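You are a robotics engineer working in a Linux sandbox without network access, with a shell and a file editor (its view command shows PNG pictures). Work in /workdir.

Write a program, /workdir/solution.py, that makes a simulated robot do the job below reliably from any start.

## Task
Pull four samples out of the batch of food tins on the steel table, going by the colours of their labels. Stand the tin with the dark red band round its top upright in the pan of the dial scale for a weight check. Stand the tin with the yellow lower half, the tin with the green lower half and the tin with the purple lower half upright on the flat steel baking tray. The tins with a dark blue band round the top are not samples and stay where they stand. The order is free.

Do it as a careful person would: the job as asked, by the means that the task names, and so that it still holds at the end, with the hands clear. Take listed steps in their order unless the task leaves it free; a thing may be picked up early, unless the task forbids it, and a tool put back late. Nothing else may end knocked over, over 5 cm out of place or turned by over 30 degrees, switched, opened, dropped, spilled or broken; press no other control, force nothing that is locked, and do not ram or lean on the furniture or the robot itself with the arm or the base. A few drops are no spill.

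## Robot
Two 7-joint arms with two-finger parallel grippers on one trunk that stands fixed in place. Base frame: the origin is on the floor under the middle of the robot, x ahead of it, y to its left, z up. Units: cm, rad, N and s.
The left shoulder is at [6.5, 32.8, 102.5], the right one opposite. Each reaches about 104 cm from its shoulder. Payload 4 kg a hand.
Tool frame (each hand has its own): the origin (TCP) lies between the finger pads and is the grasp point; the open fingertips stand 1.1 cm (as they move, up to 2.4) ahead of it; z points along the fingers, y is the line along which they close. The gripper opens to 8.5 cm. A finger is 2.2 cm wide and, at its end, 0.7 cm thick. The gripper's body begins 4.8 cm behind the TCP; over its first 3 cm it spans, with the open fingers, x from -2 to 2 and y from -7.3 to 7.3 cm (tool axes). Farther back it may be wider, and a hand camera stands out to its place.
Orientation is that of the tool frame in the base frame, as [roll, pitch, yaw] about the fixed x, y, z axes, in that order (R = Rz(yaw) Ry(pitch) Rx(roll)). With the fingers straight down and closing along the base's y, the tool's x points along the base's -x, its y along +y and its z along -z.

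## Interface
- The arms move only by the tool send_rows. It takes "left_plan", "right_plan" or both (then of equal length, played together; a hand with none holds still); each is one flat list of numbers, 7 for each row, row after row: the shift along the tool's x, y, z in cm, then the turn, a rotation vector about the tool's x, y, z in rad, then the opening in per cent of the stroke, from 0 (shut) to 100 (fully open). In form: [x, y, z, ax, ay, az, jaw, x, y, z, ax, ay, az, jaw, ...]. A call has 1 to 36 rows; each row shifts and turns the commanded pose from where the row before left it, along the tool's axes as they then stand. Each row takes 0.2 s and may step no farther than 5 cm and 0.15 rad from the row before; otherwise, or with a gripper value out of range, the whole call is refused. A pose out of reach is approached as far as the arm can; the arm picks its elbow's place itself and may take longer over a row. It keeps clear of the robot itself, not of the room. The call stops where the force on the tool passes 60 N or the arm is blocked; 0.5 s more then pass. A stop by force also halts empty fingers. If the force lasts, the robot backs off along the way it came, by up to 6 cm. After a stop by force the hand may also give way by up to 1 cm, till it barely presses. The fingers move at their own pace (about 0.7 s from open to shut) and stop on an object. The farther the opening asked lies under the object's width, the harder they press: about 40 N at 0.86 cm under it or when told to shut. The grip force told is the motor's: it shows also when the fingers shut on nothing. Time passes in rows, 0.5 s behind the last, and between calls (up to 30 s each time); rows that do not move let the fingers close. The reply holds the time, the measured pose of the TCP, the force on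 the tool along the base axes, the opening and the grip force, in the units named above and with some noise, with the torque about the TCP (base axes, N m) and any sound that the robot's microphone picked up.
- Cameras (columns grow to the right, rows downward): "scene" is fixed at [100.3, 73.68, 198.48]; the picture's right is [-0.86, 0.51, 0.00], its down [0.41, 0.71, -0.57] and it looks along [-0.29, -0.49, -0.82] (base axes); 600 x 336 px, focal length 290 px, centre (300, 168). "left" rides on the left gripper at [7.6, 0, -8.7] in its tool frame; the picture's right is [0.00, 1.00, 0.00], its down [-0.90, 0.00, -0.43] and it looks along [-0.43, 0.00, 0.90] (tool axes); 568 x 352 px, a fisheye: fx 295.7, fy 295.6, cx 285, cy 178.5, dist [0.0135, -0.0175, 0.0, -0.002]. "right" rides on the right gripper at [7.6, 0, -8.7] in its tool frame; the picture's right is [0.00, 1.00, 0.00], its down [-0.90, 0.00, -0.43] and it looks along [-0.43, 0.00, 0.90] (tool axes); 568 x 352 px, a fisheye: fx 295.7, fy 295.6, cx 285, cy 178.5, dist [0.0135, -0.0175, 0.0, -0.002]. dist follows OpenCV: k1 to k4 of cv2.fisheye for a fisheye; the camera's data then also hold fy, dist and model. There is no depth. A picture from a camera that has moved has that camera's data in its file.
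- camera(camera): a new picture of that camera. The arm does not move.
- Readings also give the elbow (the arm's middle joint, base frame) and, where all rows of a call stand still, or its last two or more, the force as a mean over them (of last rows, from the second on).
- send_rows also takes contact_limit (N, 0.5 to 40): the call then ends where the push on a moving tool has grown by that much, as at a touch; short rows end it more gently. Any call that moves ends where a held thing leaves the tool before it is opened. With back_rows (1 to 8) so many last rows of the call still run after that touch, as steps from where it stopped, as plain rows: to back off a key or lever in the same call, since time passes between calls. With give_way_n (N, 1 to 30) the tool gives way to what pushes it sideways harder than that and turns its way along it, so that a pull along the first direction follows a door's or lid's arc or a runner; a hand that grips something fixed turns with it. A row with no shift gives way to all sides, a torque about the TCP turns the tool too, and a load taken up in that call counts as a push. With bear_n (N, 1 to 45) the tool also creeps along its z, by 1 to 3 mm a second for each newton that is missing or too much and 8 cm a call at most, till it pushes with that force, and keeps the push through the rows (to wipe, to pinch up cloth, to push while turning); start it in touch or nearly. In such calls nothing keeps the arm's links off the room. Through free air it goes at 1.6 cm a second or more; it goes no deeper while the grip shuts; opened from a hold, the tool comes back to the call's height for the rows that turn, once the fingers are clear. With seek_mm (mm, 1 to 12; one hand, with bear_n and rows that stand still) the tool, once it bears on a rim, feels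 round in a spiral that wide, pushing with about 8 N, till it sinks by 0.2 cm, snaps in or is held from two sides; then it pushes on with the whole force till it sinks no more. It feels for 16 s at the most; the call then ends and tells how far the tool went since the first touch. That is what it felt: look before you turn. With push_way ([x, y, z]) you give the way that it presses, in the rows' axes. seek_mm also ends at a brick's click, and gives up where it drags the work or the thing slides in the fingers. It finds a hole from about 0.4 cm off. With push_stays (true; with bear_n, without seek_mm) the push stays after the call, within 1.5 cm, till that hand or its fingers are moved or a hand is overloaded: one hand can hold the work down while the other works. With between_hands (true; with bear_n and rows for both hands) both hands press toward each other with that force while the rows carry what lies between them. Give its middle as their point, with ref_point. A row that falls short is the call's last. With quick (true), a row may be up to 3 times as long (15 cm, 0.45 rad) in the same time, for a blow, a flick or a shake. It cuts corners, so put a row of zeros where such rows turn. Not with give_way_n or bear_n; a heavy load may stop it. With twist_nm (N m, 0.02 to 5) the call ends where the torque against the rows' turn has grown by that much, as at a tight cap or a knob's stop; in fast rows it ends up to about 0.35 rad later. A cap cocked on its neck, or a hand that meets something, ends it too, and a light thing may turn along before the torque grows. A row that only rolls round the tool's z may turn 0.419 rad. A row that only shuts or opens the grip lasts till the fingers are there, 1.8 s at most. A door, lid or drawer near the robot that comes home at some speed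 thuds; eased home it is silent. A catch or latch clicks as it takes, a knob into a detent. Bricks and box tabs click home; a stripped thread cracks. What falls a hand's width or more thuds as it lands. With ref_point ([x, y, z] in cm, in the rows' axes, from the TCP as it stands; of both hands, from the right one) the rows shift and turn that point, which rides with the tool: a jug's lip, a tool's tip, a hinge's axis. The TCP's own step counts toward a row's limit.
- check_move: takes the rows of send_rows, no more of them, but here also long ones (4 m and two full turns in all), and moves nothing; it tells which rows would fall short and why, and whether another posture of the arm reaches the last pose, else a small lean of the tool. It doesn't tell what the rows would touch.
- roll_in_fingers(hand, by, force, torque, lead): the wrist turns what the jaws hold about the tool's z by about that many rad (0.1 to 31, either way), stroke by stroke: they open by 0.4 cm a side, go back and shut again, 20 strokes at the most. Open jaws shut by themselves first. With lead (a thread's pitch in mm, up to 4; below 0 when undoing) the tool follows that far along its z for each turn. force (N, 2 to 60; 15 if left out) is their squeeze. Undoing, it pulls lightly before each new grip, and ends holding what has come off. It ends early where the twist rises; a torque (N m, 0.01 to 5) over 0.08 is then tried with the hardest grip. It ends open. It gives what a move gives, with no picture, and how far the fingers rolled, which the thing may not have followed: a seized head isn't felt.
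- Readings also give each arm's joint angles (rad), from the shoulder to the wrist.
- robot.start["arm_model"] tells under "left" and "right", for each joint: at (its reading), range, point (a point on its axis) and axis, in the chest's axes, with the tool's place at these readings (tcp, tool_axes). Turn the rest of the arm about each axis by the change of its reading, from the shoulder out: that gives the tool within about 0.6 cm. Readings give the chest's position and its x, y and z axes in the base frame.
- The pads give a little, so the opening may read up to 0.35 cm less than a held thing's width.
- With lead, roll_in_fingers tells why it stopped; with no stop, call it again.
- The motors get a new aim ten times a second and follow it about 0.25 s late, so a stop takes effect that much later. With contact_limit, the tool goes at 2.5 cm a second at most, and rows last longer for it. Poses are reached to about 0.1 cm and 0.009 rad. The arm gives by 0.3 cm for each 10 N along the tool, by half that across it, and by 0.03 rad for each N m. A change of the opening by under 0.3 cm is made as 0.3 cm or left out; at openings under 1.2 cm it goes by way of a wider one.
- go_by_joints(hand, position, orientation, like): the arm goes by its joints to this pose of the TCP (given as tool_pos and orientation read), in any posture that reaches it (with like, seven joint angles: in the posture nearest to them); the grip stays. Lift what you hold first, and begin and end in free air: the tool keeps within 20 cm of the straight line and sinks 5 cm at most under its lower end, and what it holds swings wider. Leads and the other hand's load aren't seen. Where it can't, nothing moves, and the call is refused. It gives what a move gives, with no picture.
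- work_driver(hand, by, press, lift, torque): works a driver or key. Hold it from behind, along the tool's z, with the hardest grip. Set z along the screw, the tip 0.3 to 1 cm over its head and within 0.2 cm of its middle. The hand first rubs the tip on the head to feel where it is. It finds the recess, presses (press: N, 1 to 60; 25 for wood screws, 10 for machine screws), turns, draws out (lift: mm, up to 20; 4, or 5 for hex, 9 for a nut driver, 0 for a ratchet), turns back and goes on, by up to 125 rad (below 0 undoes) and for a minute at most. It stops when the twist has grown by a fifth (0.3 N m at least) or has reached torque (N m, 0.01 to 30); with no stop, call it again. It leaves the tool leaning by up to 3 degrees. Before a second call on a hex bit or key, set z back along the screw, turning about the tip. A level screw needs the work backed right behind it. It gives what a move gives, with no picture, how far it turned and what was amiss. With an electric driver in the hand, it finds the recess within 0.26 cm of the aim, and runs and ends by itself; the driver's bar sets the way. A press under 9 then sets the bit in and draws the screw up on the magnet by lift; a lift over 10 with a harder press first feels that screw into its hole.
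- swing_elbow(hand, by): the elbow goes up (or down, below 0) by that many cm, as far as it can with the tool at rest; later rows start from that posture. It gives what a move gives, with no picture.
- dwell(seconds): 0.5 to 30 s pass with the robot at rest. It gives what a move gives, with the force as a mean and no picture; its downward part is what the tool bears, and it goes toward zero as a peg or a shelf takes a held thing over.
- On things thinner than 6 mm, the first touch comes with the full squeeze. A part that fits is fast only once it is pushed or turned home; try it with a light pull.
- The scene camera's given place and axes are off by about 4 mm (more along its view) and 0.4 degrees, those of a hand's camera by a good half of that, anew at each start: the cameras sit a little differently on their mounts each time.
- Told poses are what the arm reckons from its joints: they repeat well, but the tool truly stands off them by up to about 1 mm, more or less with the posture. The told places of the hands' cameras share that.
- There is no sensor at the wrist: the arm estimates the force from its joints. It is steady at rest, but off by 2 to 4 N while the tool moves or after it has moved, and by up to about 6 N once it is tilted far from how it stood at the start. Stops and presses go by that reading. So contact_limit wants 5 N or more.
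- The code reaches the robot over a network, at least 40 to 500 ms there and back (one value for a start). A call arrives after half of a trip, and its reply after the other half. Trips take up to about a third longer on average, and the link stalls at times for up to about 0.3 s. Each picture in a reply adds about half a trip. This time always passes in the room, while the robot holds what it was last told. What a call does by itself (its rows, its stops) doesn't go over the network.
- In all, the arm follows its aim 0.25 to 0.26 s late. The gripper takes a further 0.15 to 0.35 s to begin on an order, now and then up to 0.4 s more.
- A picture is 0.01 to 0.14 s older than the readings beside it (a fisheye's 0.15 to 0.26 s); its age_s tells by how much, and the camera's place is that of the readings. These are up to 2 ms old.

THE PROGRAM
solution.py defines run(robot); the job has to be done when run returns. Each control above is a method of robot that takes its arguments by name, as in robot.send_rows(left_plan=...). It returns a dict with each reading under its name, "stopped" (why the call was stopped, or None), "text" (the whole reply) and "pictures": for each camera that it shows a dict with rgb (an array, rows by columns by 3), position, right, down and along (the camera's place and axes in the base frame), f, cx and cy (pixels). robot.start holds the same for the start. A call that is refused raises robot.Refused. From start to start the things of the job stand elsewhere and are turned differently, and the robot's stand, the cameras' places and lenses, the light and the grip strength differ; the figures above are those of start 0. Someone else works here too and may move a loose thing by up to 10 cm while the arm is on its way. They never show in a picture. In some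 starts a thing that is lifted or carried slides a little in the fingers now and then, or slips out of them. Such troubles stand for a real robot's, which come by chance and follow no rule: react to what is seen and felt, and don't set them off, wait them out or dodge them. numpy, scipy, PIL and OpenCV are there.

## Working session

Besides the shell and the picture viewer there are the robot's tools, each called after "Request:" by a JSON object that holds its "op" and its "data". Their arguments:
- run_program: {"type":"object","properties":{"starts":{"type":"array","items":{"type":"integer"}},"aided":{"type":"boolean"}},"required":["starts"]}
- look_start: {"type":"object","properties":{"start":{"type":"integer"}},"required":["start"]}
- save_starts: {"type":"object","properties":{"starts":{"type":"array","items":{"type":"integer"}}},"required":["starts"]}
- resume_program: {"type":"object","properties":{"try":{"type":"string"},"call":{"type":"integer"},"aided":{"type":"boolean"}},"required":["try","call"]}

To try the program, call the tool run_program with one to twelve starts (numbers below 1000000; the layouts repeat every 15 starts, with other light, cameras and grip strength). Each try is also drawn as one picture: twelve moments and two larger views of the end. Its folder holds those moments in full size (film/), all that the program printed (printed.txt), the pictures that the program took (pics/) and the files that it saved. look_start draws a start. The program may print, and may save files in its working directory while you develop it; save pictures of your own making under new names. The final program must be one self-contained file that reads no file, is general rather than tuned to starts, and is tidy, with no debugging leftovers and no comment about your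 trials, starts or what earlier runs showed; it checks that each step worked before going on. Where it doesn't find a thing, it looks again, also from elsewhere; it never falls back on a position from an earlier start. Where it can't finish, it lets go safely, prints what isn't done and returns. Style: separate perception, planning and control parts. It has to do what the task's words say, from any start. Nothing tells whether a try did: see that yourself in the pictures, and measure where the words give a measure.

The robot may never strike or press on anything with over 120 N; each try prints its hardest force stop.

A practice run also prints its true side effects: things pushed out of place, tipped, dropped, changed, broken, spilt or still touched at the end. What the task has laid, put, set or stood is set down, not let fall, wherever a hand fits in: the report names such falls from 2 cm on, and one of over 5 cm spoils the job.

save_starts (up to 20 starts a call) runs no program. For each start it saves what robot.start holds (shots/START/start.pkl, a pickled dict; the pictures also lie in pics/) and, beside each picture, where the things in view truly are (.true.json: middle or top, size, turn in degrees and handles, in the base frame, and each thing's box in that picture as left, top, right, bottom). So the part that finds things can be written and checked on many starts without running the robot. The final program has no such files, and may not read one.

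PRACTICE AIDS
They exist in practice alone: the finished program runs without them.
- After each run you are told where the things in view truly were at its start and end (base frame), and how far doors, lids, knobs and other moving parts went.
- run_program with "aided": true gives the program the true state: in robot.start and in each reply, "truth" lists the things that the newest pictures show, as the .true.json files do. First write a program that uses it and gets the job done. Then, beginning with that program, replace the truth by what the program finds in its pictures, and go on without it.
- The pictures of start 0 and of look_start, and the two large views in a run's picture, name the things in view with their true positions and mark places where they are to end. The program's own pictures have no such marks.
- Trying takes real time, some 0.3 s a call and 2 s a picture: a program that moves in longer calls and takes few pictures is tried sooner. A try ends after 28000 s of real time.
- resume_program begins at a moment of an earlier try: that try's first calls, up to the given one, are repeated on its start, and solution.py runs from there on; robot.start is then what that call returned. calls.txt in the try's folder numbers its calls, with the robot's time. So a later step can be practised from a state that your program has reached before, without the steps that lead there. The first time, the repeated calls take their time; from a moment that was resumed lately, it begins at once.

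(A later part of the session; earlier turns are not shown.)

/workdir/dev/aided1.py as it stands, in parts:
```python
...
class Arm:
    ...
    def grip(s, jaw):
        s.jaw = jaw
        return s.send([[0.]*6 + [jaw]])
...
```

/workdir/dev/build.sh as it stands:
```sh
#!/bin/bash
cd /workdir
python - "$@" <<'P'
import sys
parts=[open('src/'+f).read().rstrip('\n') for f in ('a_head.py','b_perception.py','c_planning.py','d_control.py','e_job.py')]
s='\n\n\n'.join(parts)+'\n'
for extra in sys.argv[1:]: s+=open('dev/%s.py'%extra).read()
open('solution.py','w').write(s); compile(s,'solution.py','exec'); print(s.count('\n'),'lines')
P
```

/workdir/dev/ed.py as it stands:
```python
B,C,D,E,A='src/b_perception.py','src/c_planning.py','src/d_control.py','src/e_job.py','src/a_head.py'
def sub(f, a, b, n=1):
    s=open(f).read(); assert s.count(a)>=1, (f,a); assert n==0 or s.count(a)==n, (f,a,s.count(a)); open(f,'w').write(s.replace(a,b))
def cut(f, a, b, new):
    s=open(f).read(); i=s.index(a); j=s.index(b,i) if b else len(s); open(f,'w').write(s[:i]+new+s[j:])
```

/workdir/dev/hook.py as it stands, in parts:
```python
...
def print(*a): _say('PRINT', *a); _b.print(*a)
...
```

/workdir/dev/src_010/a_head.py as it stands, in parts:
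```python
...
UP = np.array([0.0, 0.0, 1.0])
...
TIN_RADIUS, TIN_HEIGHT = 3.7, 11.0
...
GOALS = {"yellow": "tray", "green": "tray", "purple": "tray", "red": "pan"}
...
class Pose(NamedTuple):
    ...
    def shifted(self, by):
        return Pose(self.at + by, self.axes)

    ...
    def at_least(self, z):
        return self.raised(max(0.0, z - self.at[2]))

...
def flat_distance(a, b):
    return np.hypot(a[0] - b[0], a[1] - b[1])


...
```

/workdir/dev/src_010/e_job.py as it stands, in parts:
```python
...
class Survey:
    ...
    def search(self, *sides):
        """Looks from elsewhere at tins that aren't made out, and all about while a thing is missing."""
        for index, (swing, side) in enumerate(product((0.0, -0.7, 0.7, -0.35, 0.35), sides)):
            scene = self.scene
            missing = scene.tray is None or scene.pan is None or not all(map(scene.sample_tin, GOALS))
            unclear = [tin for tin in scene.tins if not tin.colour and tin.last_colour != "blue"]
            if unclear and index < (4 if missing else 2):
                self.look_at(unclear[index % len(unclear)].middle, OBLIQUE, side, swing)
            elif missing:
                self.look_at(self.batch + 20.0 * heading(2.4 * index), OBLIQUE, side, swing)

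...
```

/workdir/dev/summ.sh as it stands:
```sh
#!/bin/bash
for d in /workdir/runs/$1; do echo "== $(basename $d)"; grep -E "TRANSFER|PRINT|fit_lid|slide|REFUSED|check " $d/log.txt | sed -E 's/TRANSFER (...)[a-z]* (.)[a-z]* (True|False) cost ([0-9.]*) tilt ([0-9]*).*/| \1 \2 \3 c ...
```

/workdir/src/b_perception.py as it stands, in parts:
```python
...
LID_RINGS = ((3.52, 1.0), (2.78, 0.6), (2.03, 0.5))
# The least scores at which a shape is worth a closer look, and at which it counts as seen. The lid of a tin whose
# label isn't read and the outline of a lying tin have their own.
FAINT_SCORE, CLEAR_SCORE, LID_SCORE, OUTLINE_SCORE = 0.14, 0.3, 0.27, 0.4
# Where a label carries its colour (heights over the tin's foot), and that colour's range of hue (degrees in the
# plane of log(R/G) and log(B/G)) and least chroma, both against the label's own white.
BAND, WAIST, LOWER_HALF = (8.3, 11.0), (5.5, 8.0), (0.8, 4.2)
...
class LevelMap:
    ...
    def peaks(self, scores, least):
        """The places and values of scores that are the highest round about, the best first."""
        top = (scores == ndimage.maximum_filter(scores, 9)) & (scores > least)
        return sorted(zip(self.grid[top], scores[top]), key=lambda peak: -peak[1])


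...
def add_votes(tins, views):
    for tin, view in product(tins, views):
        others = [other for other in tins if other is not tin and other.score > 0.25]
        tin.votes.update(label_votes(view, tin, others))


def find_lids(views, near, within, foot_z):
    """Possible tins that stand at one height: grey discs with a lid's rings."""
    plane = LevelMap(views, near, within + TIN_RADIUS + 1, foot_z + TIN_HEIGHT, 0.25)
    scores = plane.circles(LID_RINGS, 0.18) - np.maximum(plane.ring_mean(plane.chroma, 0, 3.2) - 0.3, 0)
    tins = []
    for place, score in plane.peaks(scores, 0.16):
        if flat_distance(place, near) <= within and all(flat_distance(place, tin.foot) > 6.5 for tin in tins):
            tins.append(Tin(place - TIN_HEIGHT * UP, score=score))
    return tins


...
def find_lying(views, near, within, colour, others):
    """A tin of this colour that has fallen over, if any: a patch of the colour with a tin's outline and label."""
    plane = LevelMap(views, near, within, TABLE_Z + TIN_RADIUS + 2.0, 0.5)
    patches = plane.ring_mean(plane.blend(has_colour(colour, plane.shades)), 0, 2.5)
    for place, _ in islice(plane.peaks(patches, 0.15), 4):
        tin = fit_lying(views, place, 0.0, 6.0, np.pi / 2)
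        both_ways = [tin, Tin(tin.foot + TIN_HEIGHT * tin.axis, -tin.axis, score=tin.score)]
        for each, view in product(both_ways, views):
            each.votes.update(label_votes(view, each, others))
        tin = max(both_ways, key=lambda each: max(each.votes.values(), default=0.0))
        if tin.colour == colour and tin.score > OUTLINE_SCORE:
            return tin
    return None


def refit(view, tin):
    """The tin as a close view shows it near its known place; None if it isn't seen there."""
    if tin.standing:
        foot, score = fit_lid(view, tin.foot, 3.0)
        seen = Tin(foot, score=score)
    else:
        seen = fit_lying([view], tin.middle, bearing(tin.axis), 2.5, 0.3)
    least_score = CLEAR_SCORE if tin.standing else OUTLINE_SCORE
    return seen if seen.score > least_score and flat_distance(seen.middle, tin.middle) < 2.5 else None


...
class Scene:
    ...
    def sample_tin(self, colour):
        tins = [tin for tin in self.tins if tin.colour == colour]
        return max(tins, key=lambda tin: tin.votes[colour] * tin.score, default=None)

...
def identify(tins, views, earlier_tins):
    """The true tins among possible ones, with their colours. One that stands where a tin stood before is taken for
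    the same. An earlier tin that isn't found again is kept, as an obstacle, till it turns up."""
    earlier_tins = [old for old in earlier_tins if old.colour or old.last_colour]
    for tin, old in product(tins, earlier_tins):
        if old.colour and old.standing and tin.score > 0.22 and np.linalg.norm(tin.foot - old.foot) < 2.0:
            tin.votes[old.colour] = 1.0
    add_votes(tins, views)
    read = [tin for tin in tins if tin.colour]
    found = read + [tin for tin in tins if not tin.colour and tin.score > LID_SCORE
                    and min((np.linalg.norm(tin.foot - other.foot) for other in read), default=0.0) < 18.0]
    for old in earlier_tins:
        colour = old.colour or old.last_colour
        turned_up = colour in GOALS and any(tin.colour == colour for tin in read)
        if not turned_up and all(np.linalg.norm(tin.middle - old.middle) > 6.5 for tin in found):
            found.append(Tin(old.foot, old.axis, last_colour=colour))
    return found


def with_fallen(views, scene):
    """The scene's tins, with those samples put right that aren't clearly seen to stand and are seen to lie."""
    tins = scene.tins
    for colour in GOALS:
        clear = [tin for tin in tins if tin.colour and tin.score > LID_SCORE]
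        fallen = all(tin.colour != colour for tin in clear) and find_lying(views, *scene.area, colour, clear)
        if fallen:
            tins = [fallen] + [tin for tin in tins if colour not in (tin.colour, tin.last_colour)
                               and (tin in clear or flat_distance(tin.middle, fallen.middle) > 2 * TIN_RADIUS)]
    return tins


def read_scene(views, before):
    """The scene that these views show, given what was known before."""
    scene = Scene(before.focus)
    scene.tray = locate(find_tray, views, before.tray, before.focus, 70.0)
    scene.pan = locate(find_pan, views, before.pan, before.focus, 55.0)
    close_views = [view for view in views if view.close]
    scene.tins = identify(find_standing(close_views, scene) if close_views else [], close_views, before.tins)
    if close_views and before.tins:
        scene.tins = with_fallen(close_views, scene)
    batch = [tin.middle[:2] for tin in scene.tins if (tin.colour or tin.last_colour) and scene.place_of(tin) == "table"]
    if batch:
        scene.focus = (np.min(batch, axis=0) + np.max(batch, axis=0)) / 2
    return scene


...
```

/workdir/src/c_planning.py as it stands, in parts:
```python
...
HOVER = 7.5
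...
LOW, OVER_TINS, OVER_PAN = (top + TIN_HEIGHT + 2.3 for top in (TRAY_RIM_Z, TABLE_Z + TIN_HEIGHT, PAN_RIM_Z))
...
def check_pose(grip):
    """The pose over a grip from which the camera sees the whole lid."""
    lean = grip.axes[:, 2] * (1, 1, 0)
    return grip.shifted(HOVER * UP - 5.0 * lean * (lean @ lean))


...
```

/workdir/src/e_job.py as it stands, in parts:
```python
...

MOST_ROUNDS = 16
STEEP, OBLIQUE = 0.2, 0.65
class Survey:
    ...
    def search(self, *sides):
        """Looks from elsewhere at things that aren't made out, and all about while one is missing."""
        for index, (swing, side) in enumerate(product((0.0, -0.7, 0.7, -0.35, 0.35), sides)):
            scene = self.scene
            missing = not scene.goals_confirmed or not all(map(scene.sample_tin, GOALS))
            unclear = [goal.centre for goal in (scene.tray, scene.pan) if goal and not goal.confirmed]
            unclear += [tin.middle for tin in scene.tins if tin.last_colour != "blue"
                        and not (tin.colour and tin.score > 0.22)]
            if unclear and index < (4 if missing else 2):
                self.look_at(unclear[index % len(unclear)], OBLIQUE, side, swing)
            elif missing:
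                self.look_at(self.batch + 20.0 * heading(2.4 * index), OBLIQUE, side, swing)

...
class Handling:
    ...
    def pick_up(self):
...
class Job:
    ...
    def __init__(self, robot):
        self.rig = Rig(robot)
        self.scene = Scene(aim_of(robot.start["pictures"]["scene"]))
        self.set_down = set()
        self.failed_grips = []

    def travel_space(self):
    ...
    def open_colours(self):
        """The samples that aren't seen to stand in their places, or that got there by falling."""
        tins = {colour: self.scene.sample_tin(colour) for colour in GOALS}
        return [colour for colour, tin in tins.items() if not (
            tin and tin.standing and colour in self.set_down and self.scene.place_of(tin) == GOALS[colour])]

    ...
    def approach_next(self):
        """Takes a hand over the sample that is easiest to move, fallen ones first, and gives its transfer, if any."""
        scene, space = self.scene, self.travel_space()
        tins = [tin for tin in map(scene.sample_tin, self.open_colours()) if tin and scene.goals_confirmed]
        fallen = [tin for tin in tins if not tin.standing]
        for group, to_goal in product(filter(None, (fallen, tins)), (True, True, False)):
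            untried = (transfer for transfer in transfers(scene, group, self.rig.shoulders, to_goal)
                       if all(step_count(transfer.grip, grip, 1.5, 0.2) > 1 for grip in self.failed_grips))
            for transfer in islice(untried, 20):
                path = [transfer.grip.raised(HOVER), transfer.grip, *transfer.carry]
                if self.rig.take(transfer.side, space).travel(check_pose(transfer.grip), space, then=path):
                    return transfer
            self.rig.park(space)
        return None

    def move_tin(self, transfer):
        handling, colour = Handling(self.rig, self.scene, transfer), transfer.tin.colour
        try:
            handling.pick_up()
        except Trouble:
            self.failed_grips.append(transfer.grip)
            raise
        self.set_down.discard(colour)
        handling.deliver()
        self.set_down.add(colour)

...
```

```bash
cd /workdir; python - <<'P'
import sys; sys.path.insert(0,'dev')
from ed import *
cut(B,"# The least scores at which a shape","# Where a label carries",'''# The least scores at which a shape is worth a closer look, and at which it counts as seen.
FAINT_SCORE, CLEAR_SCORE = 0.14, 0.3
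# The least scores at which a lid makes a tin, with its label read and without.
READ_LID_SCORE, UNREAD_LID_SCORE = 0.21, 0.27
''')
sub(B,"plane.peaks(scores, 0.16)","plane.peaks(scores, READ_LID_SCORE)")
sub(B," and tin.score > 0.22 and "," and ")
sub(B,"if not tin.colour and tin.score > LID_SCORE","if not tin.colour and tin.score > UNREAD_LID_SCORE")
sub(B,"other.score > 0.25]","other.score > UNREAD_LID_SCORE]")
sub(B,"tin.score > OUTLINE_SCORE","tin.score > CLEAR_SCORE")
sub(B,'''    least_score = CLEAR_SCORE if tin.standing else OUTLINE_SCORE
    return seen if seen.score > least_score and''','''    return seen if seen.score > CLEAR_SCORE and''')
cut(B,'def with_fallen(','def read_scene(','''def with_fallen(views, scene):
    """The scene's tins, together with those samples that are missing among them and are seen to lie."""
    tins = scene.tins
    for colour in GOALS:
        read = [tin for tin in tins if tin.colour]
        fallen = not scene.sample_tin(colour) and find_lying(views, *scene.area, colour, read)
        if fallen:
            tins = [fallen] + [tin for tin in tins if tin.colour or (
                tin.last_colour != colour and flat_distance(tin.middle, fallen.middle) > 2 * TIN_RADIUS)]
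    return tins


''')
sub(E,"if tin.last_colour != \"blue\"\n                        and not (tin.colour and tin.score > 0.22)]","if not tin.colour and tin.last_colour != \"blue\"]")
sub(C,'''    """The pose over a grip from which the camera sees the whole lid."""''','''    """The pose over a grip, clear of the tins, from which the camera sees the tin well."""''')
sub(C,"return grip.shifted(HOVER * UP - 5.0 * lean * (lean @ lean))","return grip.shifted(HOVER * UP - 5.0 * lean * (lean @ lean)).at_least(LOW)")
sub(E,"MOST_ROUNDS = 16","MOST_ROUNDS, MOST_TRIES_A_TIN = 24, 8")
sub(E,"        self.failed_grips = []\n","        self.tries, self.failed_grips = Counter(), []\n")
sub(E,"        tins = [tin for tin in map(scene.sample_tin, self.open_colours()) if tin and scene.goals_confirmed]\n",
"""        colours = [colour for colour in self.open_colours() if self.tries[colour] < MOST_TRIES_A_TIN]
        tins = [tin for tin in map(scene.sample_tin, colours) if tin and scene.goals_confirmed]
""")
sub(E,"        try:\n            handling.pick_up()","        self.tries[colour] += 1\n        try:\n            handling.pick_up()")
sub(E,"        self.set_down.add(colour)","        if transfer.to_goal:\n            self.set_down.add(colour)")
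P
dev/build.sh hook drop1; sed -n '/PRINT DROP/,$p' runs/012_start16/log.txt | grep -A22 "fit_lid lying (" | grep -v "find_\|scene " | cut -c1-190 | head -24; sed -n '/PRINT DROP/,$p' runs/012_start16/log.txt | grep " check " | sed -E 's/#[0-9]+//; s/[0-9.]+/N/g' | cut -c1-170 | sort | uniq -c | sort -rn | head -5
```

```text
1332 lines
   fit_lid lying (array([-0.1,  0. ]), 0, '0.42')
  #327 send 423.9 l [57.0, 18.3, 100.1] F [2.1, -1.1, 2.7] w 8.51 q [0.2, 0.5, -0.3, 1.4, 0.3, 1.2, -1.2] e [26.1, 29.4, 139.3]  
  #328 send 427.1 l [57.1, 18.3, 94.0] F [1.8, 0.1, 2.7] w 8.51 q [0.2, 0.6, -0.3, 1.5, 0.4, 1.0, -1.3] e [28.1, 29.1, 138.1]  
  #329 send 429.1 l [57.1, 18.3, 94.0] F [1.3, -0.3, 2.4] w 7.33 q [0.2, 0.6, -0.3, 1.5, 0.4, 1.1, -1.3] e [28.1, 29.1, 138.1]  
  #330 send 431.5 l [57.1, 18.3, 105.1] F [1.8, -1.3, -3.8] w 7.33 q [0.2, 0.5, -0.3, 1.3, 0.3, 1.3, -1.2] e [25.0, 29.6, 139.9]  
  #331 send 433.1 l [56.4, 17.6, 105.1] F [1.6, -0.3, -3.2] w 7.33 q [0.2, 0.5, -0.3, 1.3, 0.3, 1.3, -1.2] e [24.5, 29.6, 140.1]  
  #332 send 436.2 l [48.8, 6.2, 105.1] F [1.0, -1.2, -3.1] w 7.33 q [0.2, 0.4, -0.6, 1.4, 0.3, 1.2, -0.5] e [21.7, 30.6, 141.5]  
  #333 send 444.0 l [48.7, 6.2, 94.4] F [2.5, -0.8, -3.2] w 7.33 q [0.2, 0.5, -0.5, 1.7, 0.4, 0.9, -0.6] e [25.1, 29.2, 139.8]  
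  #334 send 445.4 l [48.7, 6.2, 94.0] F [1.0, 0.4, -2.3] w 7.33 q [0.2, 0.5, -0.5, 1.7, 0.4, 0.9, -0.6] e [25.3, 29.1, 139.7] stopped in row 4 (left hand): the force on the tool changed by a
  #335 send 446.7 l [48.7, 6.2, 94.1] F [1.0, -1.2, 1.2] w 8.51 q [0.2, 0.5, -0.5, 1.7, 0.4, 0.9, -0.6] e [25.2, 29.1, 139.7]  
  #336 send 448.9 l [48.8, 6.1, 101.2] F [0.3, -0.7, 0.5] w 8.51 q [0.2, 0.4, -0.6, 1.5, 0.3, 1.1, -0.5] e [22.7, 30.0, 141.0]  
  #339 send 453.4 l [41.3, 0.2, 127.5] F [0.5, -1.3, -0.8] w 8.51 q [0.1, 0.1, -0.7, 1.2, 0.1, 1.3, -0.1] e [8.5, 33.4, 144.5]  
  #340 pic58 left look_at
  #342 send 458.3 l [59.3, 30.6, 123.5] F [1.7, -1.7, 1.6] w 8.51 q [-0.2, 0.0, -0.3, 1.5, 0.0, 0.9, 0.0] e [7.3, 33.9, 144.5]  
  #343 pic59 left look_at
--
   fit_lid lying (array([-0.7,  0.1]), 0, '0.40')
  #389 send 521.1 l [46.8, 6.3, 100.1] F [1.1, -1.6, 0.5] w 8.51 q [1.1, 0.6, 1.0, 1.4, -0.5, 1.4, -3.0] e [16.5, 12.0, 137.4]  
  #390 send 524.1 l [46.8, 6.2, 94.0] F [1.7, -0.8, 1.8] w 8.51 q [1.1, 0.6, 0.9, 1.5, -0.5, 1.2, -3.0] e [17.6, 10.2, 135.9]  
  #391 send 525.9 l [46.8, 6.2, 94.1] F [0.7, -1.1, 3.8] w 7.36 q [1.1, 0.6, 0.9, 1.5, -0.5, 1.2, -3.0] e [17.6, 10.2, 135.9]  
  #392 send 528.3 l [46.8, 6.3, 105.2] F [1.0, -0.5, -4.9] w 7.36 q [1.1, 0.5, 1.0, 1.3, -0.4, 1.5, -3.0] e [16.3, 13.2, 138.2]  
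  #393 send 533.4 l [60.8, 26.7, 105.0] F [0.8, -0.8, -3.8] w 7.36 q [0.5, 0.4, 0.5, 1.4, -0.0, 1.1, -0.6] e [21.9, 24.3, 140.4]  
  #394 send 536.8 l [66.8, 33.1, 105.1] F [4.5, -2.5, -1.1] w 7.36 q [1.3, 1.5, 1.7, 2.1, 0.3, -0.4, -1.8] e [20.2, -6.6, 103.0]  
  #396 pic67 left check_goal
     46    check left hand would fall short: row N (row N: joint N at its end (N is at the shoulder); short by N cm and N rad; another posture of the arm reaches the last pose)
     31    check left hand would fall short: row N, N (row N: joint N at its end (N is at the shoulder); short by N cm and N rad; another posture of the arm reaches the last pose
     15    check left hand would fall short: row N, N (row N: joint N, N at its end (N is at the shoulder); short by N cm and N rad; another posture of the arm reaches the last p
      8    check left hand would fall short: row N, N, N, N, N (row N: joint N at its end (N is at the shoulder); short by N cm and N rad; another posture of the arm reaches the 
      4    check left hand would fall short: row N, N, N, N, N, N (row N: joint N at its end (N is at the shoulder); short by N cm and N rad; another posture of the arm reaches t
```

View /workdir/runs/012_start17/film.png

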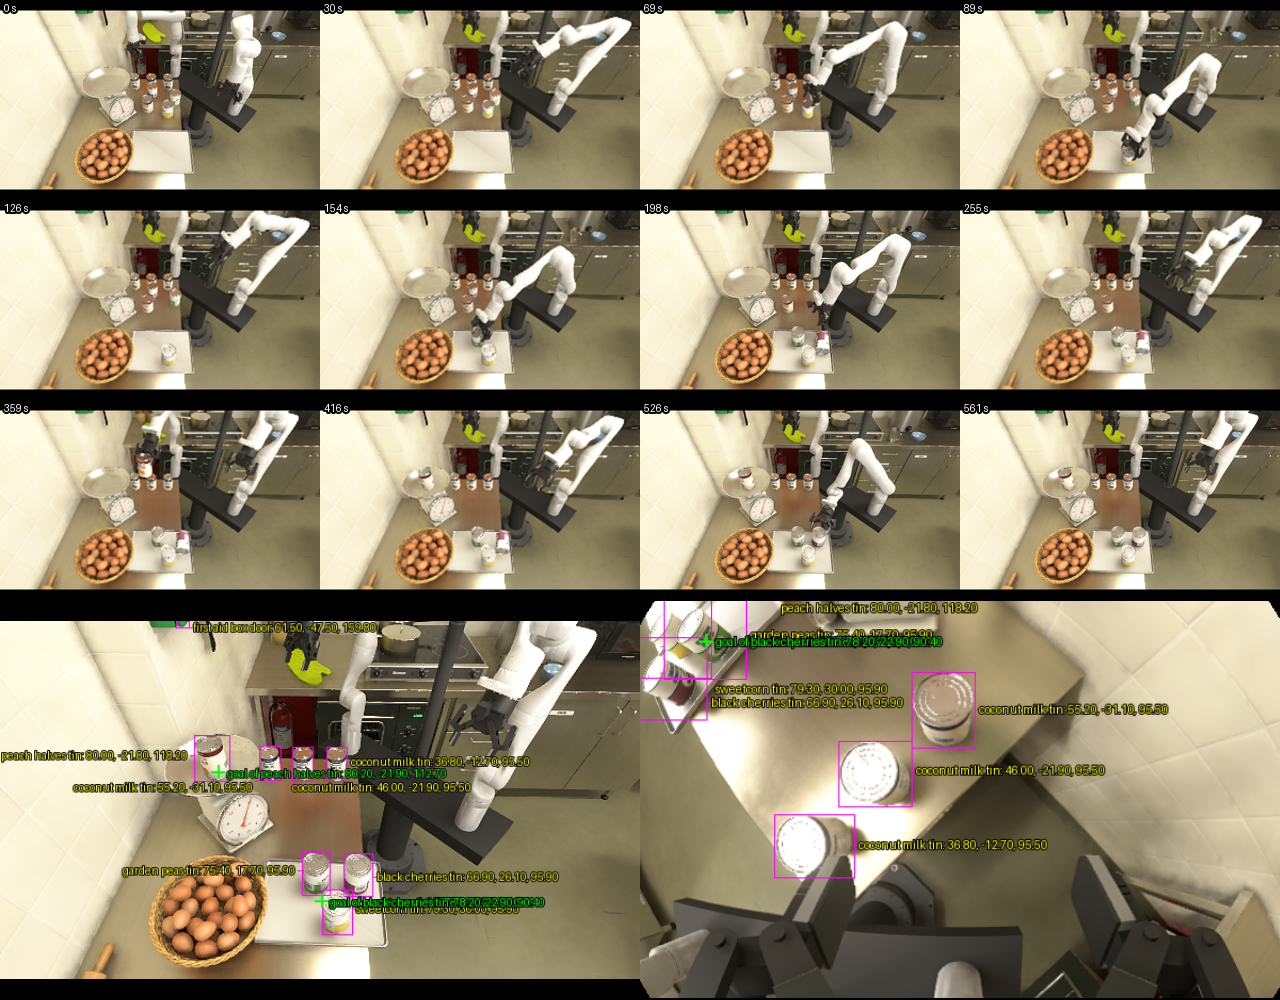

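Request:
{"op": "run_program", "data": {"starts": [19,26,15,21,28,29], "aided": true}}

```text
start 19: the program ran to its end; ended at 313 s after 151 calls; force stops 0; side effects: none; picture: runs/013_start19/film.png
truly, at the start (base frame, cm): peach halves tin middle [64.3, 1.3, 95.5], turned -96.0 degrees; scale pan top [80.2, -14.8, 112.8], turned 135.0 degrees; sweetcorn tin middle [59.8, 15.6, 95.5], turned 29.0 degrees; baking tray top [78.2, 30.0, 90.4], turned 135.0 degrees; garden peas tin middle [44.5, 2.3, 95.5], turned 158.0 degrees; black cherries tin middle [54.4, -8.4, 95.5], turned 83.0 degrees; coconut milk tin middle [55.2, -24.0, 95.5], turned 135.0 degrees; coconut milk tin middle [46.0, -14.8, 95.5], turned 135.0 degrees; coconut milk tin middle [36.8, -5.7, 95.5], turned 135.0 degrees
truly, at the end (base frame, cm): peach halves tin middle [80.3, -14.7, 118.2], turned -97.0 degrees; scale pan top [80.2, -14.8, 112.7], turned 135.0 degrees; sweetcorn tin middle [78.2, 37.0, 95.9], turned 14.0 degrees; baking tray top [78.2, 30.0, 90.4], turned 135.0 degrees; garden peas tin middle [75.1, 25.1, 95.9], turned -140.0 degrees; black cherries tin middle [66.6, 33.5, 95.9], turned 79.0 degrees; coconut milk tin middle [55.2, -24.0, 95.5], turned 135.0 degrees; coconut milk tin middle [46.0, -14.8, 95.5], turned 135.0 degrees; first aid box door middle [61.5, -40.4, 159.8], turned to 0.0 degrees (shut 0.0, open 110.0); coconut milk tin middle [36.8, -5.7, 95.5], turned 135.0 degrees; fire blanket middle [49.6, -59.7, 162.6], slid to 0.0 (shut 0.0, open 20.0)
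truly, parts that move: first aid box door turns from 0 (shut) to 110 (open) degrees: 0 at the start, 0 to 0 on the way, 0 at the end; dial scale cradle slides from -2 (shut) to 16 (open) mm: -0 at the start, -0 to 1.4 on the way, 1.4 at the end; dial scale needle turns from -60 (shut) to 380 (open) degrees: -0 at the start, -0 to 33.4 on the way, 33.4 at the end; fire blanket slides from 0 (shut) to 200 (open) mm: 0 at the start, 0 to 0 on the way, 0 at the end
DROP yellow 1.5 [67.5, 24.0, 105.1] [([73.4, 30.2, 94.1], 90, 46.0)]
Looking again: test drop.
cpu 37 pics 40 t 312.5

start 26: the program ran to its end; ended at 404 s after 193 calls; force stops 0; side effects: none; picture: runs/013_start26/film.png
truly, at the start (base frame, cm): peach halves tin middle [66.3, 4.5, 95.5], turned -49.0 degrees; scale pan top [80.2, -14.8, 112.8], turned 135.0 degrees; sweetcorn tin middle [60.6, 15.3, 95.5], turned -159.0 degrees; baking tray top [79.2, 35.6, 90.4], turned 46.0 degrees; garden peas tin middle [43.3, 5.7, 95.5], turned -160.0 degrees; black cherries tin middle [55.5, -0.5, 95.5], turned -176.0 degrees; coconut milk tin middle [55.2, -24.0, 95.5], turned 135.0 degrees; coconut milk tin middle [46.0, -14.8, 95.5], turned 135.0 degrees; coconut milk tin middle [36.8, -5.7, 95.5], turned 135.0 degrees; dial scale cradle middle [80.2, -14.8, 112.0], slid to -0.0 (shut -0.2, open 1.6); scale pan middle [80.2, -14.8, 114.7], turned 135.0 degrees; dial scale middle [80.2, -11.8, 99.8], turned -180.0 degrees; dial scale needle middle [80.2, -3.5, 100.7], turned to -0.0 degrees (shut -60.0, open 380.0)
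truly, at the end (base frame, cm): peach halves tin middle [80.1, -15.2, 118.2], turned -12.0 degrees; scale pan top [80.2, -14.8, 112.7], turned 135.0 degrees; sweetcorn tin middle [79.5, 28.6, 95.9], turned -144.0 degrees; baking tray top [79.2, 35.6, 90.4], turned 46.0 degrees; garden peas tin middle [67.4, 32.2, 95.9], turned -51.0 degrees; black cherries tin middle [76.0, 40.7, 95.9], turned -105.0 degrees; coconut milk tin middle [55.2, -24.0, 95.5], turned 135.0 degrees; coconut milk tin middle [46.0, -14.8, 95.5], turned 135.0 degrees; first aid box door middle [61.5, -40.4, 159.8], turned to 0.0 degrees (shut 0.0, open 110.0); coconut milk tin middle [36.8, -5.7, 95.5], turned 135.0 degrees; fire blanket middle [49.6, -59.7, 162.6], slid to 0.0 (shut 0.0, open 20.0)
truly, parts that move: dial scale cradle slides from -2 (shut) to 16 (open) mm: -0 at the start, -0 to 1.5 on the way, 1.4 at the end; dial scale needle turns from -60 (shut) to 380 (open) degrees: -0 at the start, -0 to 35.4 on the way, 33.3 at the end; first aid box door turns from 0 (shut) to 110 (open) degrees: 0 at the start, 0 to 0 on the way, 0 at the end; fire blanket slides from 0 (shut) to 200 (open) mm: 0 at the start, 0 to 0 on the way, 0 at the end
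DROP green -0.5 [62.3, 26.0, 105.1] [([57.1, 18.4, 93.7], 90, 231.0)]
Looking again: test drop.
Looking again: the purple tin isn't where it was.
cpu 59 pics 49 t 403.6

start 15: the program ran to its end; ended at 354 s after 187 calls; force stops 0; side effects: none; picture: runs/013_start15/film.png
truly, at the start (base frame, cm): peach halves tin middle [71.2, 10.7, 95.5], turned -114.0 degrees; scale pan top [83.7, -11.3, 112.8], turned 135.0 degrees; sweetcorn tin middle [60.8, 18.8, 95.5], turned -40.0 degrees; baking tray top [87.6, 42.5, 90.4], turned 47.0 degrees; garden peas tin middle [43.9, 8.6, 95.5], turned 60.0 degrees; black cherries tin middle [57.9, -5.0, 95.5], turned -4.0 degrees; coconut milk tin middle [58.7, -20.5, 95.5], turned 135.0 degrees; coconut milk tin middle [49.5, -11.3, 95.5], turned 135.0 degrees; coconut milk tin middle [40.3, -2.1, 95.5], turned 135.0 degrees
truly, at the end (base frame, cm): peach halves tin middle [83.9, -11.2, 118.2], turned -132.0 degrees; scale pan top [83.7, -11.3, 112.7], turned 135.0 degrees; sweetcorn tin middle [88.2, 35.4, 95.9], turned -24.0 degrees; baking tray top [87.6, 42.5, 90.4], turned 47.0 degrees; garden peas tin middle [84.2, 47.3, 95.9], turned 119.0 degrees; black cherries tin middle [76.0, 38.6, 95.9], turned -40.0 degrees; coconut milk tin middle [58.7, -20.5, 95.5], turned 135.0 degrees; first aid box door middle [65.1, -36.9, 159.8], turned to 0.0 degrees (shut 0.0, open 110.0); coconut milk tin middle [49.5, -11.3, 95.5], turned 135.0 degrees; fire blanket middle [53.2, -56.1, 162.6], slid to 0.0 (shut 0.0, open 20.0)
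truly, parts that move: first aid box door turns from 0 (shut) to 110 (open) degrees: 0 at the start, 0 to 0 on the way, 0 at the end; fire blanket slides from 0 (shut) to 200 (open) mm: 0 at the start, 0 to 0 on the way, 0 at the end; dial scale needle turns from -60 (shut) to 380 (open) degrees: -0 at the start, -0 to 33.4 on the way, 33.4 at the end; dial scale cradle slides from -2 (shut) to 16 (open) mm: -0 at the start, -0 to 1.4 on the way, 1.4 at the end
DROP purple 1.5 [72.7, 33.5, 105.1] [([78.8, 39.7, 94.1], 90, 48.0)]
Looking again: test drop.
cpu 46 pics 45 t 354.1

start 21: the program ran to its end; ended at 320 s after 162 calls; force stops 0; side effects: none; picture: runs/013_start21/film.png
truly, at the start (base frame, cm): peach halves tin middle [65.5, 10.0, 95.5], turned -149.0 degrees; scale pan top [80.2, -7.8, 112.8], turned 135.0 degrees; sweetcorn tin middle [58.3, 18.5, 95.5], turned -26.0 degrees; baking tray top [78.2, 37.0, 90.4], turned 135.0 degrees; garden peas tin middle [41.6, 12.5, 95.5], turned -67.0 degrees; black cherries tin middle [53.7, 2.8, 95.5], turned -109.0 degrees; coconut milk tin middle [55.2, -17.0, 95.5], turned 135.0 degrees; coconut milk tin middle [46.0, -7.8, 95.5], turned 135.0 degrees; coconut milk tin middle [36.8, 1.4, 95.5], turned 135.0 degrees; dial scale cradle middle [80.2, -7.8, 112.0], slid to -0.0 (shut -0.2, open 1.6); scale pan middle [80.2, -7.8, 114.7], turned 135.0 degrees; dial scale middle [80.2, -4.8, 99.8], turned -180.0 degrees
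truly, at the end (base frame, cm): peach halves tin middle [80.2, -8.1, 118.2], turned -151.0 degrees; scale pan top [80.2, -7.8, 112.7], turned 135.0 degrees; sweetcorn tin middle [78.6, 43.7, 95.9], turned -2.0 degrees; baking tray top [78.2, 37.0, 90.4], turned 135.0 degrees; garden peas tin middle [75.0, 31.5, 95.9], turned -23.0 degrees; black cherries tin middle [66.7, 40.1, 95.9], turned 30.0 degrees; first aid box door middle [61.5, -33.3, 159.8], turned to 0.0 degrees (shut 0.0, open 110.0); fire blanket middle [49.6, -52.6, 162.6], slid to 0.0 (shut 0.0, open 20.0); coconut milk tin middle [55.2, -17.0, 95.5], turned 135.0 degrees; coconut milk tin middle [46.0, -7.8, 95.5], turned 135.0 degrees
truly, parts that move: dial scale cradle slides from -2 (shut) to 16 (open) mm: -0 at the start, -0 to 1.4 on the way, 1.4 at the end; first aid box door turns from 0 (shut) to 110 (open) degrees: 0 at the start, 0 to 0 on the way, 0 at the end; fire blanket slides from 0 (shut) to 200 (open) mm: 0 at the start, 0 to 0 on the way, 0 at the end; dial scale needle turns from -60 (shut) to 380 (open) degrees: -0 at the start, -0 to 33.3 on the way, 33.3 at the end
DROP purple -1.5 [62.7, 31.4, 105.1] [([56.2, 25.1, 93.7], 90, 45.0)]
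Looking again: test drop.
cpu 45 pics 42 t 320.2

start 28: the program ran to its end; ended at 430 s after 222 calls; force stops 0; side effects: none; picture: runs/013_start28/film.png
truly, at the start (base frame, cm): peach halves tin middle [63.4, 6.6, 95.5], turned 99.0 degrees; scale pan top [80.2, -14.8, 112.8], turned 135.0 degrees; sweetcorn tin middle [53.7, 15.8, 95.5], turned -48.0 degrees; baking tray top [78.2, 30.0, 90.4], turned 135.0 degrees; garden peas tin middle [43.5, 4.9, 95.5], turned 66.0 degrees; black cherries tin middle [50.6, -2.7, 95.5], turned 44.0 degrees; coconut milk tin middle [55.2, -24.0, 95.5], turned 135.0 degrees; coconut milk tin middle [46.0, -14.8, 95.5], turned 135.0 degrees; coconut milk tin middle [36.8, -5.7, 95.5], turned 135.0 degrees; dial scale cradle middle [80.2, -14.8, 112.0], slid to -0.0 (shut -0.2, open 1.6); scale pan middle [80.2, -14.8, 114.7], turned 135.0 degrees; dial scale middle [80.2, -11.8, 99.8], turned -180.0 degrees; dial scale needle middle [80.2, -3.5, 100.7], turned to -0.0 degrees (shut -60.0, open 380.0)
truly, at the end (base frame, cm): peach halves tin middle [80.3, -14.7, 118.2], turned 77.0 degrees; scale pan top [80.2, -14.8, 112.7], turned 135.0 degrees; sweetcorn tin middle [75.2, 24.8, 95.9], turned 2.0 degrees; baking tray top [78.2, 30.0, 90.4], turned 135.0 degrees; garden peas tin middle [78.6, 36.9, 95.9], turned 120.0 degrees; black cherries tin middle [66.4, 33.4, 95.9], turned 82.0 degrees; coconut milk tin middle [55.2, -24.0, 95.5], turned 135.0 degrees; coconut milk tin middle [46.0, -14.8, 95.5], turned 135.0 degrees; first aid box door middle [61.5, -40.4, 159.8], turned to 0.0 degrees (shut 0.0, open 110.0); coconut milk tin middle [36.8, -5.7, 95.5], turned 135.0 degrees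; fire blanket middle [49.6, -59.7, 162.6], slid to 0.0 (shut 0.0, open 20.0)
truly, parts that move: dial scale cradle slides from -2 (shut) to 16 (open) mm: -0 at the start, -0 to 1.4 on the way, 1.4 at the end; dial scale needle turns from -60 (shut) to 380 (open) degrees: -0 at the start, -0 to 33.4 on the way, 33.4 at the end; first aid box door turns from 0 (shut) to 110 (open) degrees: 0 at the start, 0 to 0 on the way, 0 at the end; fire blanket slides from 0 (shut) to 200 (open) mm: 0 at the start, 0 to 0 on the way, 0 at the end
DROP yellow -0.5 [64.2, 24.5, 105.1] [([58.0, 18.2, 93.7], 90, 45.0)]
Looking again: test drop.
Looking again: the left hand didn't get where it was going (stopped in row 9 (left hand): the held thing left the tool; the commanded pose is now the measured one).
cpu 51 pics 52 t 429.4

start 29: the program ran to its end; ended at 403 s after 198 calls; force stops 0; side effects: none; picture: runs/013_start29/film.png
truly, at the start (base frame, cm): peach halves tin middle [71.8, 8.7, 95.5], turned -102.0 degrees; scale pan top [83.7, -11.3, 112.8], turned 135.0 degrees; sweetcorn tin middle [61.0, 21.9, 95.5], turned -117.0 degrees; baking tray top [81.8, 33.5, 90.4], turned 135.0 degrees; garden peas tin middle [51.3, 6.2, 95.5], turned -37.0 degrees; black cherries tin middle [58.1, -4.8, 95.5], turned -81.0 degrees; coconut milk tin middle [58.7, -20.5, 95.5], turned 135.0 degrees; coconut milk tin middle [49.5, -11.3, 95.5], turned 135.0 degrees; coconut milk tin middle [40.3, -2.1, 95.5], turned 135.0 degrees
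truly, at the end (base frame, cm): peach halves tin middle [83.6, -11.2, 118.2], turned -104.0 degrees; scale pan top [83.7, -11.3, 112.7], turned 135.0 degrees; sweetcorn tin middle [82.3, 41.3, 95.9], turned -97.0 degrees; baking tray top [81.8, 33.5, 90.4], turned 135.0 degrees; garden peas tin middle [78.6, 28.5, 95.9], turned 131.0 degrees; black cherries tin middle [70.2, 37.0, 95.9], turned -87.0 degrees; coconut milk tin middle [58.7, -20.5, 95.5], turned 135.0 degrees; first aid box door middle [65.1, -36.9, 159.8], turned to 0.0 degrees (shut 0.0, open 110.0); coconut milk tin middle [49.5, -11.3, 95.5], turned 135.0 degrees; fire blanket middle [53.2, -56.1, 162.6], slid to 0.0 (shut 0.0, open 20.0)
truly, parts that move: first aid box door turns from 0 (shut) to 110 (open) degrees: 0 at the start, 0 to 0 on the way, 0 at the end; fire blanket slides from 0 (shut) to 200 (open) mm: 0 at the start, 0 to 0 on the way, 0 at the end; dial scale cradle slides from -2 (shut) to 16 (open) mm: -0 at the start, -0 to 1.4 on the way, 1.4 at the end; dial scale needle turns from -60 (shut) to 380 (open) degrees: -0 at the start, -0 to 33.3 on the way, 33.3 at the end
DROP green 1.5 [73.8, 24.7, 105.1] [([87.9, 21.8, 94.1], 90, 225.0)]
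Looking again: test drop.
Looking again: the green tin isn't where it was.
cpu 51 pics 49 t 403.1
```

```bash
cd /workdir; dev/summ.sh '013*' | sed -E 's/(CHK )+/CHK /g; s/#[0-9]+ pic[0-9]+ [a-z]+ slide//g; s/!!DROP[^!]*//' | cut -c1-520; python - <<'P'
import glob,re,numpy as np
for d in sorted(glob.glob('runs/01[023]_start*')):
    E=[];F=[]
    for l in open(d+'/log.txt'):
        m=re.search(r' F (\[[^]]*\]).* e (\[[^]]*\])',l)
        if m: F.append(np.linalg.norm(eval(m[1]))); E.append(eval(m[2]))
    E=np.array(E)[4:]; print(d[5:],'low elbow',E[E[:,2].argmin()].tolist(),'maxF %.0f'%max(F),end=' | ')
P
```

```text
== 013_start15
| yel l c1.1 t40 fit[0.25 0.25] 0.62  s0.3 | gre l c2.1 t35 fit[-0.2 0.15] 0.57  s0.3 | pur l c2.0 t20 fit[0.05 0.15] 0.50 PRINT DROP purple 1.5 [72.7, 33.5, 105.1] [([78.8, 39.7, 94.1], 90, 48.0)] !!test drop. | pur l False c9.5 t40 fit_lid lying (array([0.1, 0.1]), 0, '0.52') | pur l c3.6 t90 fit_lid lying (array([ 0.2, -0.1]), 0, '0.38') REFUSED go_by_joints it found no way there; nothing moved | red r c3.1 t60 fit[0.2 0.2] 0.57  s0.3 REFUSED go_by_joints it found no way there; nothing moved 
== 013_start19
| yel l c0.9 t30 fit[-0.05 0.35] 0.60 PRINT DROP yellow 1.5 [67.5, 24.0, 105.1] [([73.4, 30.2, 94.1], 90, 46.0)] !!test drop. | yel l c4.4 t90 fit_lid lying (array([-0.1, -0.1]), 0, '0.55') | gre l c1.4 t30 fit[-0.3 0.2] 0.59  s0.3 | pur l c1.9 t20 fit[ 0.05 -0.2 ] 0.53  s0.3 | red r c3.0 t55 fit[ 0.15 -0.05] 0.56  s0.3 
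== 013_start21
| yel l c1.0 t30 fit[-0.15 0.2 ] 0.57  s0.3 | gre l c1.3 t25 fit[0.05 0. ] 0.60  s0.3 | pur l c1.5 t30 fit[-0.05 0.15] 0.60 PRINT DROP purple -1.5 [62.7, 31.4, 105.1] [([56.2, 25.1, 93.7], 90, 45.0)] !!test drop. | pur l c2.6 t70 fit_lid lying (array([-0.1, -0.1]), 0, '0.57') | red r c2.9 t60 fit[ 0.1 -0.35] 0.54  s0.3 
== 013_start26
| yel l c0.7 t30 fit[0.1 0.1] 0.62  s0.3 | gre l c1.6 t30 fit[0.25 0.25] 0.60 PRINT DROP green -0.5 [62.3, 26.0, 105.1] [([57.1, 18.4, 93.7], 90, 231.0)] !!test drop. | gre l c3.4 t70 fit_lid lying (array([ 0.2, -0.1]), 0, '0.55') | red l c4.1 t75 fit[0.45 0.25] 0.45  s0.3 | pur l c5.7 t30 fit[-1.05 2.8 ] 0.05 !!the purple tin isn't where it was. | pur l c6.3 t30 fit[-0.05 0.3 ] 0.49  s0.3 
== 013_start28
| yel l c1.0 t30 fit[0.05 0.3 ] 0.62 PRINT DROP yellow -0.5 [64.2, 24.5, 105.1] [([58.0, 18.2, 93.7], 90, 45.0)] !!test drop. | yel l c4.8 t70 fit_lid lying (array([0.3, 0.2]), 0, '0.65') !!the left hand didn't get where it was going (the held thing left the t) | gre l c5.6 t35 fit[-0.1 0.3] 0.60  s0.3 | yel l False c12.5 t40 fit_lid lying (array([0.2, 0.1]), 0, '0.57') | yel l c2.4 t80 fit_lid lying (array([ 0.2, -0.1]), 0, '0.51') | pur l c1.4 t30 fit[-0.05 0.25] 0.61  s0.9  s2.1 | red r c2.9 t55 fit[ 0.5 -0.15] 
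== 013_start29
| yel l c0.9 t35 fit[-0.15 0.35] 0.62  s0.3 | gre l c1.2 t30 fit[-0.05 0.3 ] 0.57 PRINT DROP green 1.5 [73.8, 24.7, 105.1] [([87.9, 21.8, 94.1], 90, 225.0)] !!test drop. | gre l False c12.7 t40 fit_lid lying (array([0.2, 0.4]), 0, '0.52') | gre l c1.0 t30 fit[0.7 2.2] 0.12 !!the green tin isn't where it was. | gre l c3.1 t90 fit_lid lying (array([0.4, 0.1]), -2, '0.50') | pur l c1.8 t20 fit[ 0.2 -0.2] 0.51  s0.3 | red r c3.0 t60 fit[ 0.05 -0.35] 0.54  s0.3 
010_start103 low elbow [33.1, 36.0, 134.5] maxF 7 | 010_start104 low elbow [35.4, 36.9, 132.4] maxF 8 | 010_start105 low elbow [36.6, 36.9, 131.1] maxF 7 | 010_start106 low elbow [25.8, 12.1, 133.2] maxF 7 | 010_start107 low elbow [31.5, 19.6, 133.1] maxF 7 | 010_start108 low elbow [33.5, 27.4, 133.8] maxF 9 | 010_start109 low elbow [30.7, 18.6, 133.3] maxF 6 | 010_start110 low elbow [32.7, 38.9, 134.5] maxF 8 | 010_start111 low elbow [36.1, 31.4, 131.8] maxF 6 | 010_start112 low elbow [33.0, 35.2, 134.7] maxF 6 | 010_start113 low elbow [2.1, 5.6, 134.2] maxF 6 | 010_start114 low elbow [34.3, 33.9, 133.6] maxF 7 | 012_start16 low elbow [19.6, -6.3, 95.6] maxF 6 | 012_start17 low elbow [34.1, 14.9, 128.1] maxF 6 | 012_start19 low elbow [39.2, 10.2, 114.5] maxF 7 | 012_start23 low elbow [-18.7, 67.0, 105.5] maxF 7 | 012_start26 low elbow [35.9, -25.4, 131.1] maxF 8 | 013_start15 low elbow [39.1, 8.5, 111.2] maxF 8 | 013_start19 low elbow [40.4, 28.5, 126.3] maxF 6 | 013_start21 low elbow [34.3, 32.7, 133.6] maxF 8 | 013_start26 low elbow [22.2, 70.1, 114.2] maxF 5 | 013_start28 low elbow [41.8, 43.5, 121.9] maxF 7 | 013_start29 low elbow [39.1, 22.1, 126.1] maxF 7 | 
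```

```bash
cd /workdir; cat src/e_job.py; awk 'length>120 {print FILENAME": "FNR": "length}' src/*.py; python -m pyflakes --version; python -m pylint --version; python -m ruff --version
```

```text
# ======================================================================================================================
# The job
# ======================================================================================================================

MOST_ROUNDS, MOST_TRIES_A_TIN = 24, 8
STEEP, OBLIQUE = 0.2, 0.65


class Survey:
    """One look over the table, from as many places as it takes to account for everything."""

    def __init__(self, rig, before):
        self.rig, self.before = rig, before
        self.views = [rig.look("scene")]
        self.scene = read_scene(self.views, before)

    def take(self, thorough):
        near, far = self.sides_by_distance(self.scene.focus)
        if thorough:
            self.look_at(self.batch, OBLIQUE, far)
            self.look_at_pan()
            self.look_at(self.batch, OBLIQUE, near)
        self.look_at(self.batch, STEEP, self.rig.working.side if self.rig.working else near)
        if self.scene.tray:
            self.look_at(self.scene.tray.centre + 3.0 * UP, 0.45)
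        if not thorough and not self.scene.sample_tin("red"):
            self.look_at_pan()
        self.search(near, far)
        return self.scene

    def search(self, *sides):
        """Looks from elsewhere at things that aren't made out, and all about while one is missing."""
        for index, (swing, side) in enumerate(product((0.0, -0.7, 0.7, -0.35, 0.35), sides)):
            scene = self.scene
            missing = not scene.goals_confirmed or not all(map(scene.sample_tin, GOALS))
            unclear = [goal.centre for goal in (scene.tray, scene.pan) if goal and not goal.confirmed]
            unclear += [tin.middle for tin in scene.tins if not tin.colour and tin.last_colour != "blue"]
            if unclear and index < (4 if missing else 2):
                self.look_at(unclear[index % len(unclear)], OBLIQUE, side, swing)
            elif missing:
                self.look_at(self.batch + 20.0 * heading(2.4 * index), OBLIQUE, side, swing)

    @property
    def batch(self):
        return np.append(self.scene.focus, TABLE_Z + TIN_HEIGHT / 2)

    def sides_by_distance(self, place):
        return sorted(SIDES, key=lambda side: flat_distance(self.rig.shoulders[side], place))

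    def look_at_pan(self):
        if self.scene.pan:
            self.look_at(self.scene.pan.centre, OBLIQUE)

    def look_at(self, target, slant, side=None, swing=0.0):
        side = side or self.sides_by_distance(target)[0]
        space = Space(self.scene, self.rig.shoulders, travelling=True)
        for pose in view_poses(self.rig.shoulders[side], target, slant, swing, space)[:5]:
            if self.rig.take(side, space).travel(pose, space):
                self.views.append(self.rig.look(side))
                known = Scene(self.scene.focus, self.before.tins, self.scene.tray, self.scene.pan)
                self.scene = read_scene(self.views, known)
                return


class Handling:
    """One tin's way from where it stands to where it is set down, each step checked before the next."""

    def __init__(self, rig, scene, transfer):
        self.rig, self.scene, self.transfer = rig, scene, transfer
        self.arm, self.tin = rig.arms[transfer.side], transfer.tin
        self.trail = []

    def space(self):
        return Space(self.scene, self.rig.shoulders, without=self.tin)

    def pick_up(self):
        grip = self.corrected_grip()
        self.arm.move([grip.raised(HOVER - 1.5)])
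        if self.arm.feel_to(grip, step=0.5, limit=8):
            raise Trouble("the hand touched something on its way down")
        self.arm.set_jaw(SHUT)
        if not self.arm.holds_tin:
            raise Trouble("the fingers didn't close on a tin")
        self.trail = [grip]

    def corrected_grip(self):
        """The grip, put right by a close look at the tin."""
        seen = refit(self.rig.look(self.arm.side), self.tin)
        grip = seen and regrip(self.transfer.grip, self.tin, seen)
        if not grip or self.space().hand_gap([grip]) < 0.2:
            raise Trouble(f"the {self.tin.colour} tin isn't where it was")
        self.tin.foot, self.tin.axis = seen.foot, seen.axis
        return grip

    def deliver(self):
        """Carries the tin over and sets it down. If that can't be done, it goes back to where it came from."""
        carry, hold = self.transfer.carry, self.transfer.hold
        try:
            self.follow([self.trail[0].at_least(carry[0].at[2])])
            if self.tin.standing and self.slide() > 1.5:
                raise Trouble("the tin has slid in the fingers")
            self.follow(carry[1:-1])
            if self.transfer.to_goal:
                self.check_goal()
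            self.put_down(carry[-1])
            self.tin.foot, self.tin.axis = carry[-1].at - hold.height * UP, UP
        except Trouble:
            if self.arm.holds_tin:
                self.arm.move(self.trail[:0:-1] or [self.arm.pose], step=2.5)
                self.put_down(self.trail[0])
            else:
                self.tin.foot, self.tin.axis = np.append(self.arm.pose.at[:2], TABLE_Z), UP
            raise

    def follow(self, path):
        for pose in path:
            self.arm.move([pose], step=2.5)
            self.trail.append(pose)

    def slide(self):
        """How far the tin is seen to have slid down in the fingers; 0 if that isn't seen."""
        pose, height = self.arm.pose, self.transfer.hold.height
        foot_z = held_foot_z(self.rig.look(self.arm.side, at_load=True), pose, height)
        return 0.0 if foot_z is None else pose.at[2] - height - foot_z

    def check_goal(self):
        """Makes sure by a new look that the tray or the pan is still where the tin is to be set down."""
        goal = GOALS[self.tin.colour]
        find, known = (find_pan, self.scene.pan) if goal == "pan" else (find_tray, self.scene.tray)
        seen = locate(find, [self.rig.look("scene"), self.rig.look(self.arm.side)], known, known.centre, 12.0)
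        if flat_distance(seen.centre, known.centre) > 2.0:
            raise Trouble(f"the {goal} isn't where it was")

    def put_down(self, end):
        """Lowers the tin till it bears, which is early if it has slid in the fingers, and lets go."""
        for _ in range(5):
            touched = self.arm.feel_to(end.raised(-1.5), step=0.3, limit=7)
            if not self.arm.holds_tin:
                raise Trouble("the tin has slipped out")
            if not touched:
                raise Trouble("there was nothing under the tin")
            early = self.arm.pose.at[2] - end.at[2]
            if early < (0.7 if self.tin.standing else 2.5) or early - self.slide() < 0.7:
                self.arm.set_jaw(OPEN)
                self.arm.move([end.raised(HOVER)], step=2.0)
                return
        raise Trouble("something is in the way under the tin")


class Job:
    """Looks over the table, moves one tin, and so on, till a look finds all samples in their places."""

    def __init__(self, robot):
        self.rig = Rig(robot)
        self.scene = Scene(aim_of(robot.start["pictures"]["scene"]))
        self.set_down = set()
        self.tries, self.failed_grips = Counter(), []

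    def travel_space(self):
        return Space(self.scene, self.rig.shoulders, travelling=True)

    def open_colours(self):
        """The samples that aren't seen to stand in their places, or that got there by falling."""
        tins = {colour: self.scene.sample_tin(colour) for colour in GOALS}
        return [colour for colour, tin in tins.items() if not (
            tin and tin.standing and colour in self.set_down and self.scene.place_of(tin) == GOALS[colour])]

    def work(self):
        self.rig.get_ready()
        for round_number in range(MOST_ROUNDS + 1):
            try:
                self.scene = Survey(self.rig, self.scene).take(thorough=not self.scene.tins)
                transfer = round_number < MOST_ROUNDS and self.approach_next()
                if not transfer:
                    return
                self.move_tin(transfer)
            except Trouble as trouble:
                print(f"Looking again: {trouble}.")
                self.rig.let_go()

    def approach_next(self):
        """Takes a hand over the sample that is easiest to move, fallen ones first, and gives its transfer, if any."""
        scene, space = self.scene, self.travel_space()
        colours = [colour for colour in self.open_colours() if self.tries[colour] < MOST_TRIES_A_TIN]
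        tins = [tin for tin in map(scene.sample_tin, colours) if tin and scene.goals_confirmed]
        fallen = [tin for tin in tins if not tin.standing]
        for group, to_goal in product(filter(None, (fallen, tins)), (True, True, False)):
            untried = (transfer for transfer in transfers(scene, group, self.rig.shoulders, to_goal)
                       if all(step_count(transfer.grip, grip, 1.5, 0.2) > 1 for grip in self.failed_grips))
            for transfer in islice(untried, 20):
                path = [transfer.grip.raised(HOVER), transfer.grip, *transfer.carry]
                if self.rig.take(transfer.side, space).travel(check_pose(transfer.grip), space, then=path):
                    return transfer
            self.rig.park(space)
        return None

    def move_tin(self, transfer):
        handling, colour = Handling(self.rig, self.scene, transfer), transfer.tin.colour
        self.tries[colour] += 1
        try:
            handling.pick_up()
        except Trouble:
            self.failed_grips.append(transfer.grip)
            raise
        self.set_down.discard(colour)
        handling.deliver()
        if transfer.to_goal:
            self.set_down.add(colour)

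    def finish(self):
        try:
            self.rig.let_go()
            self.rig.park(self.travel_space())
        except Trouble as trouble:
            print(f"Not parked: {trouble}.")
        for colour in self.open_colours():
            print(f"Not done: the {colour} tin isn't known to stand in the {GOALS[colour]}.")


def run(robot):
    job = Job(robot)
    try:
        job.work()
    except (Trouble, robot.Refused) as trouble:
        print(f"Giving up: {trouble}.")
    job.finish()
src/c_planning.py: 224: 122
python3.13: No module named pyflakes
python3.13: No module named pylint
python3.13: No module named ruff
```

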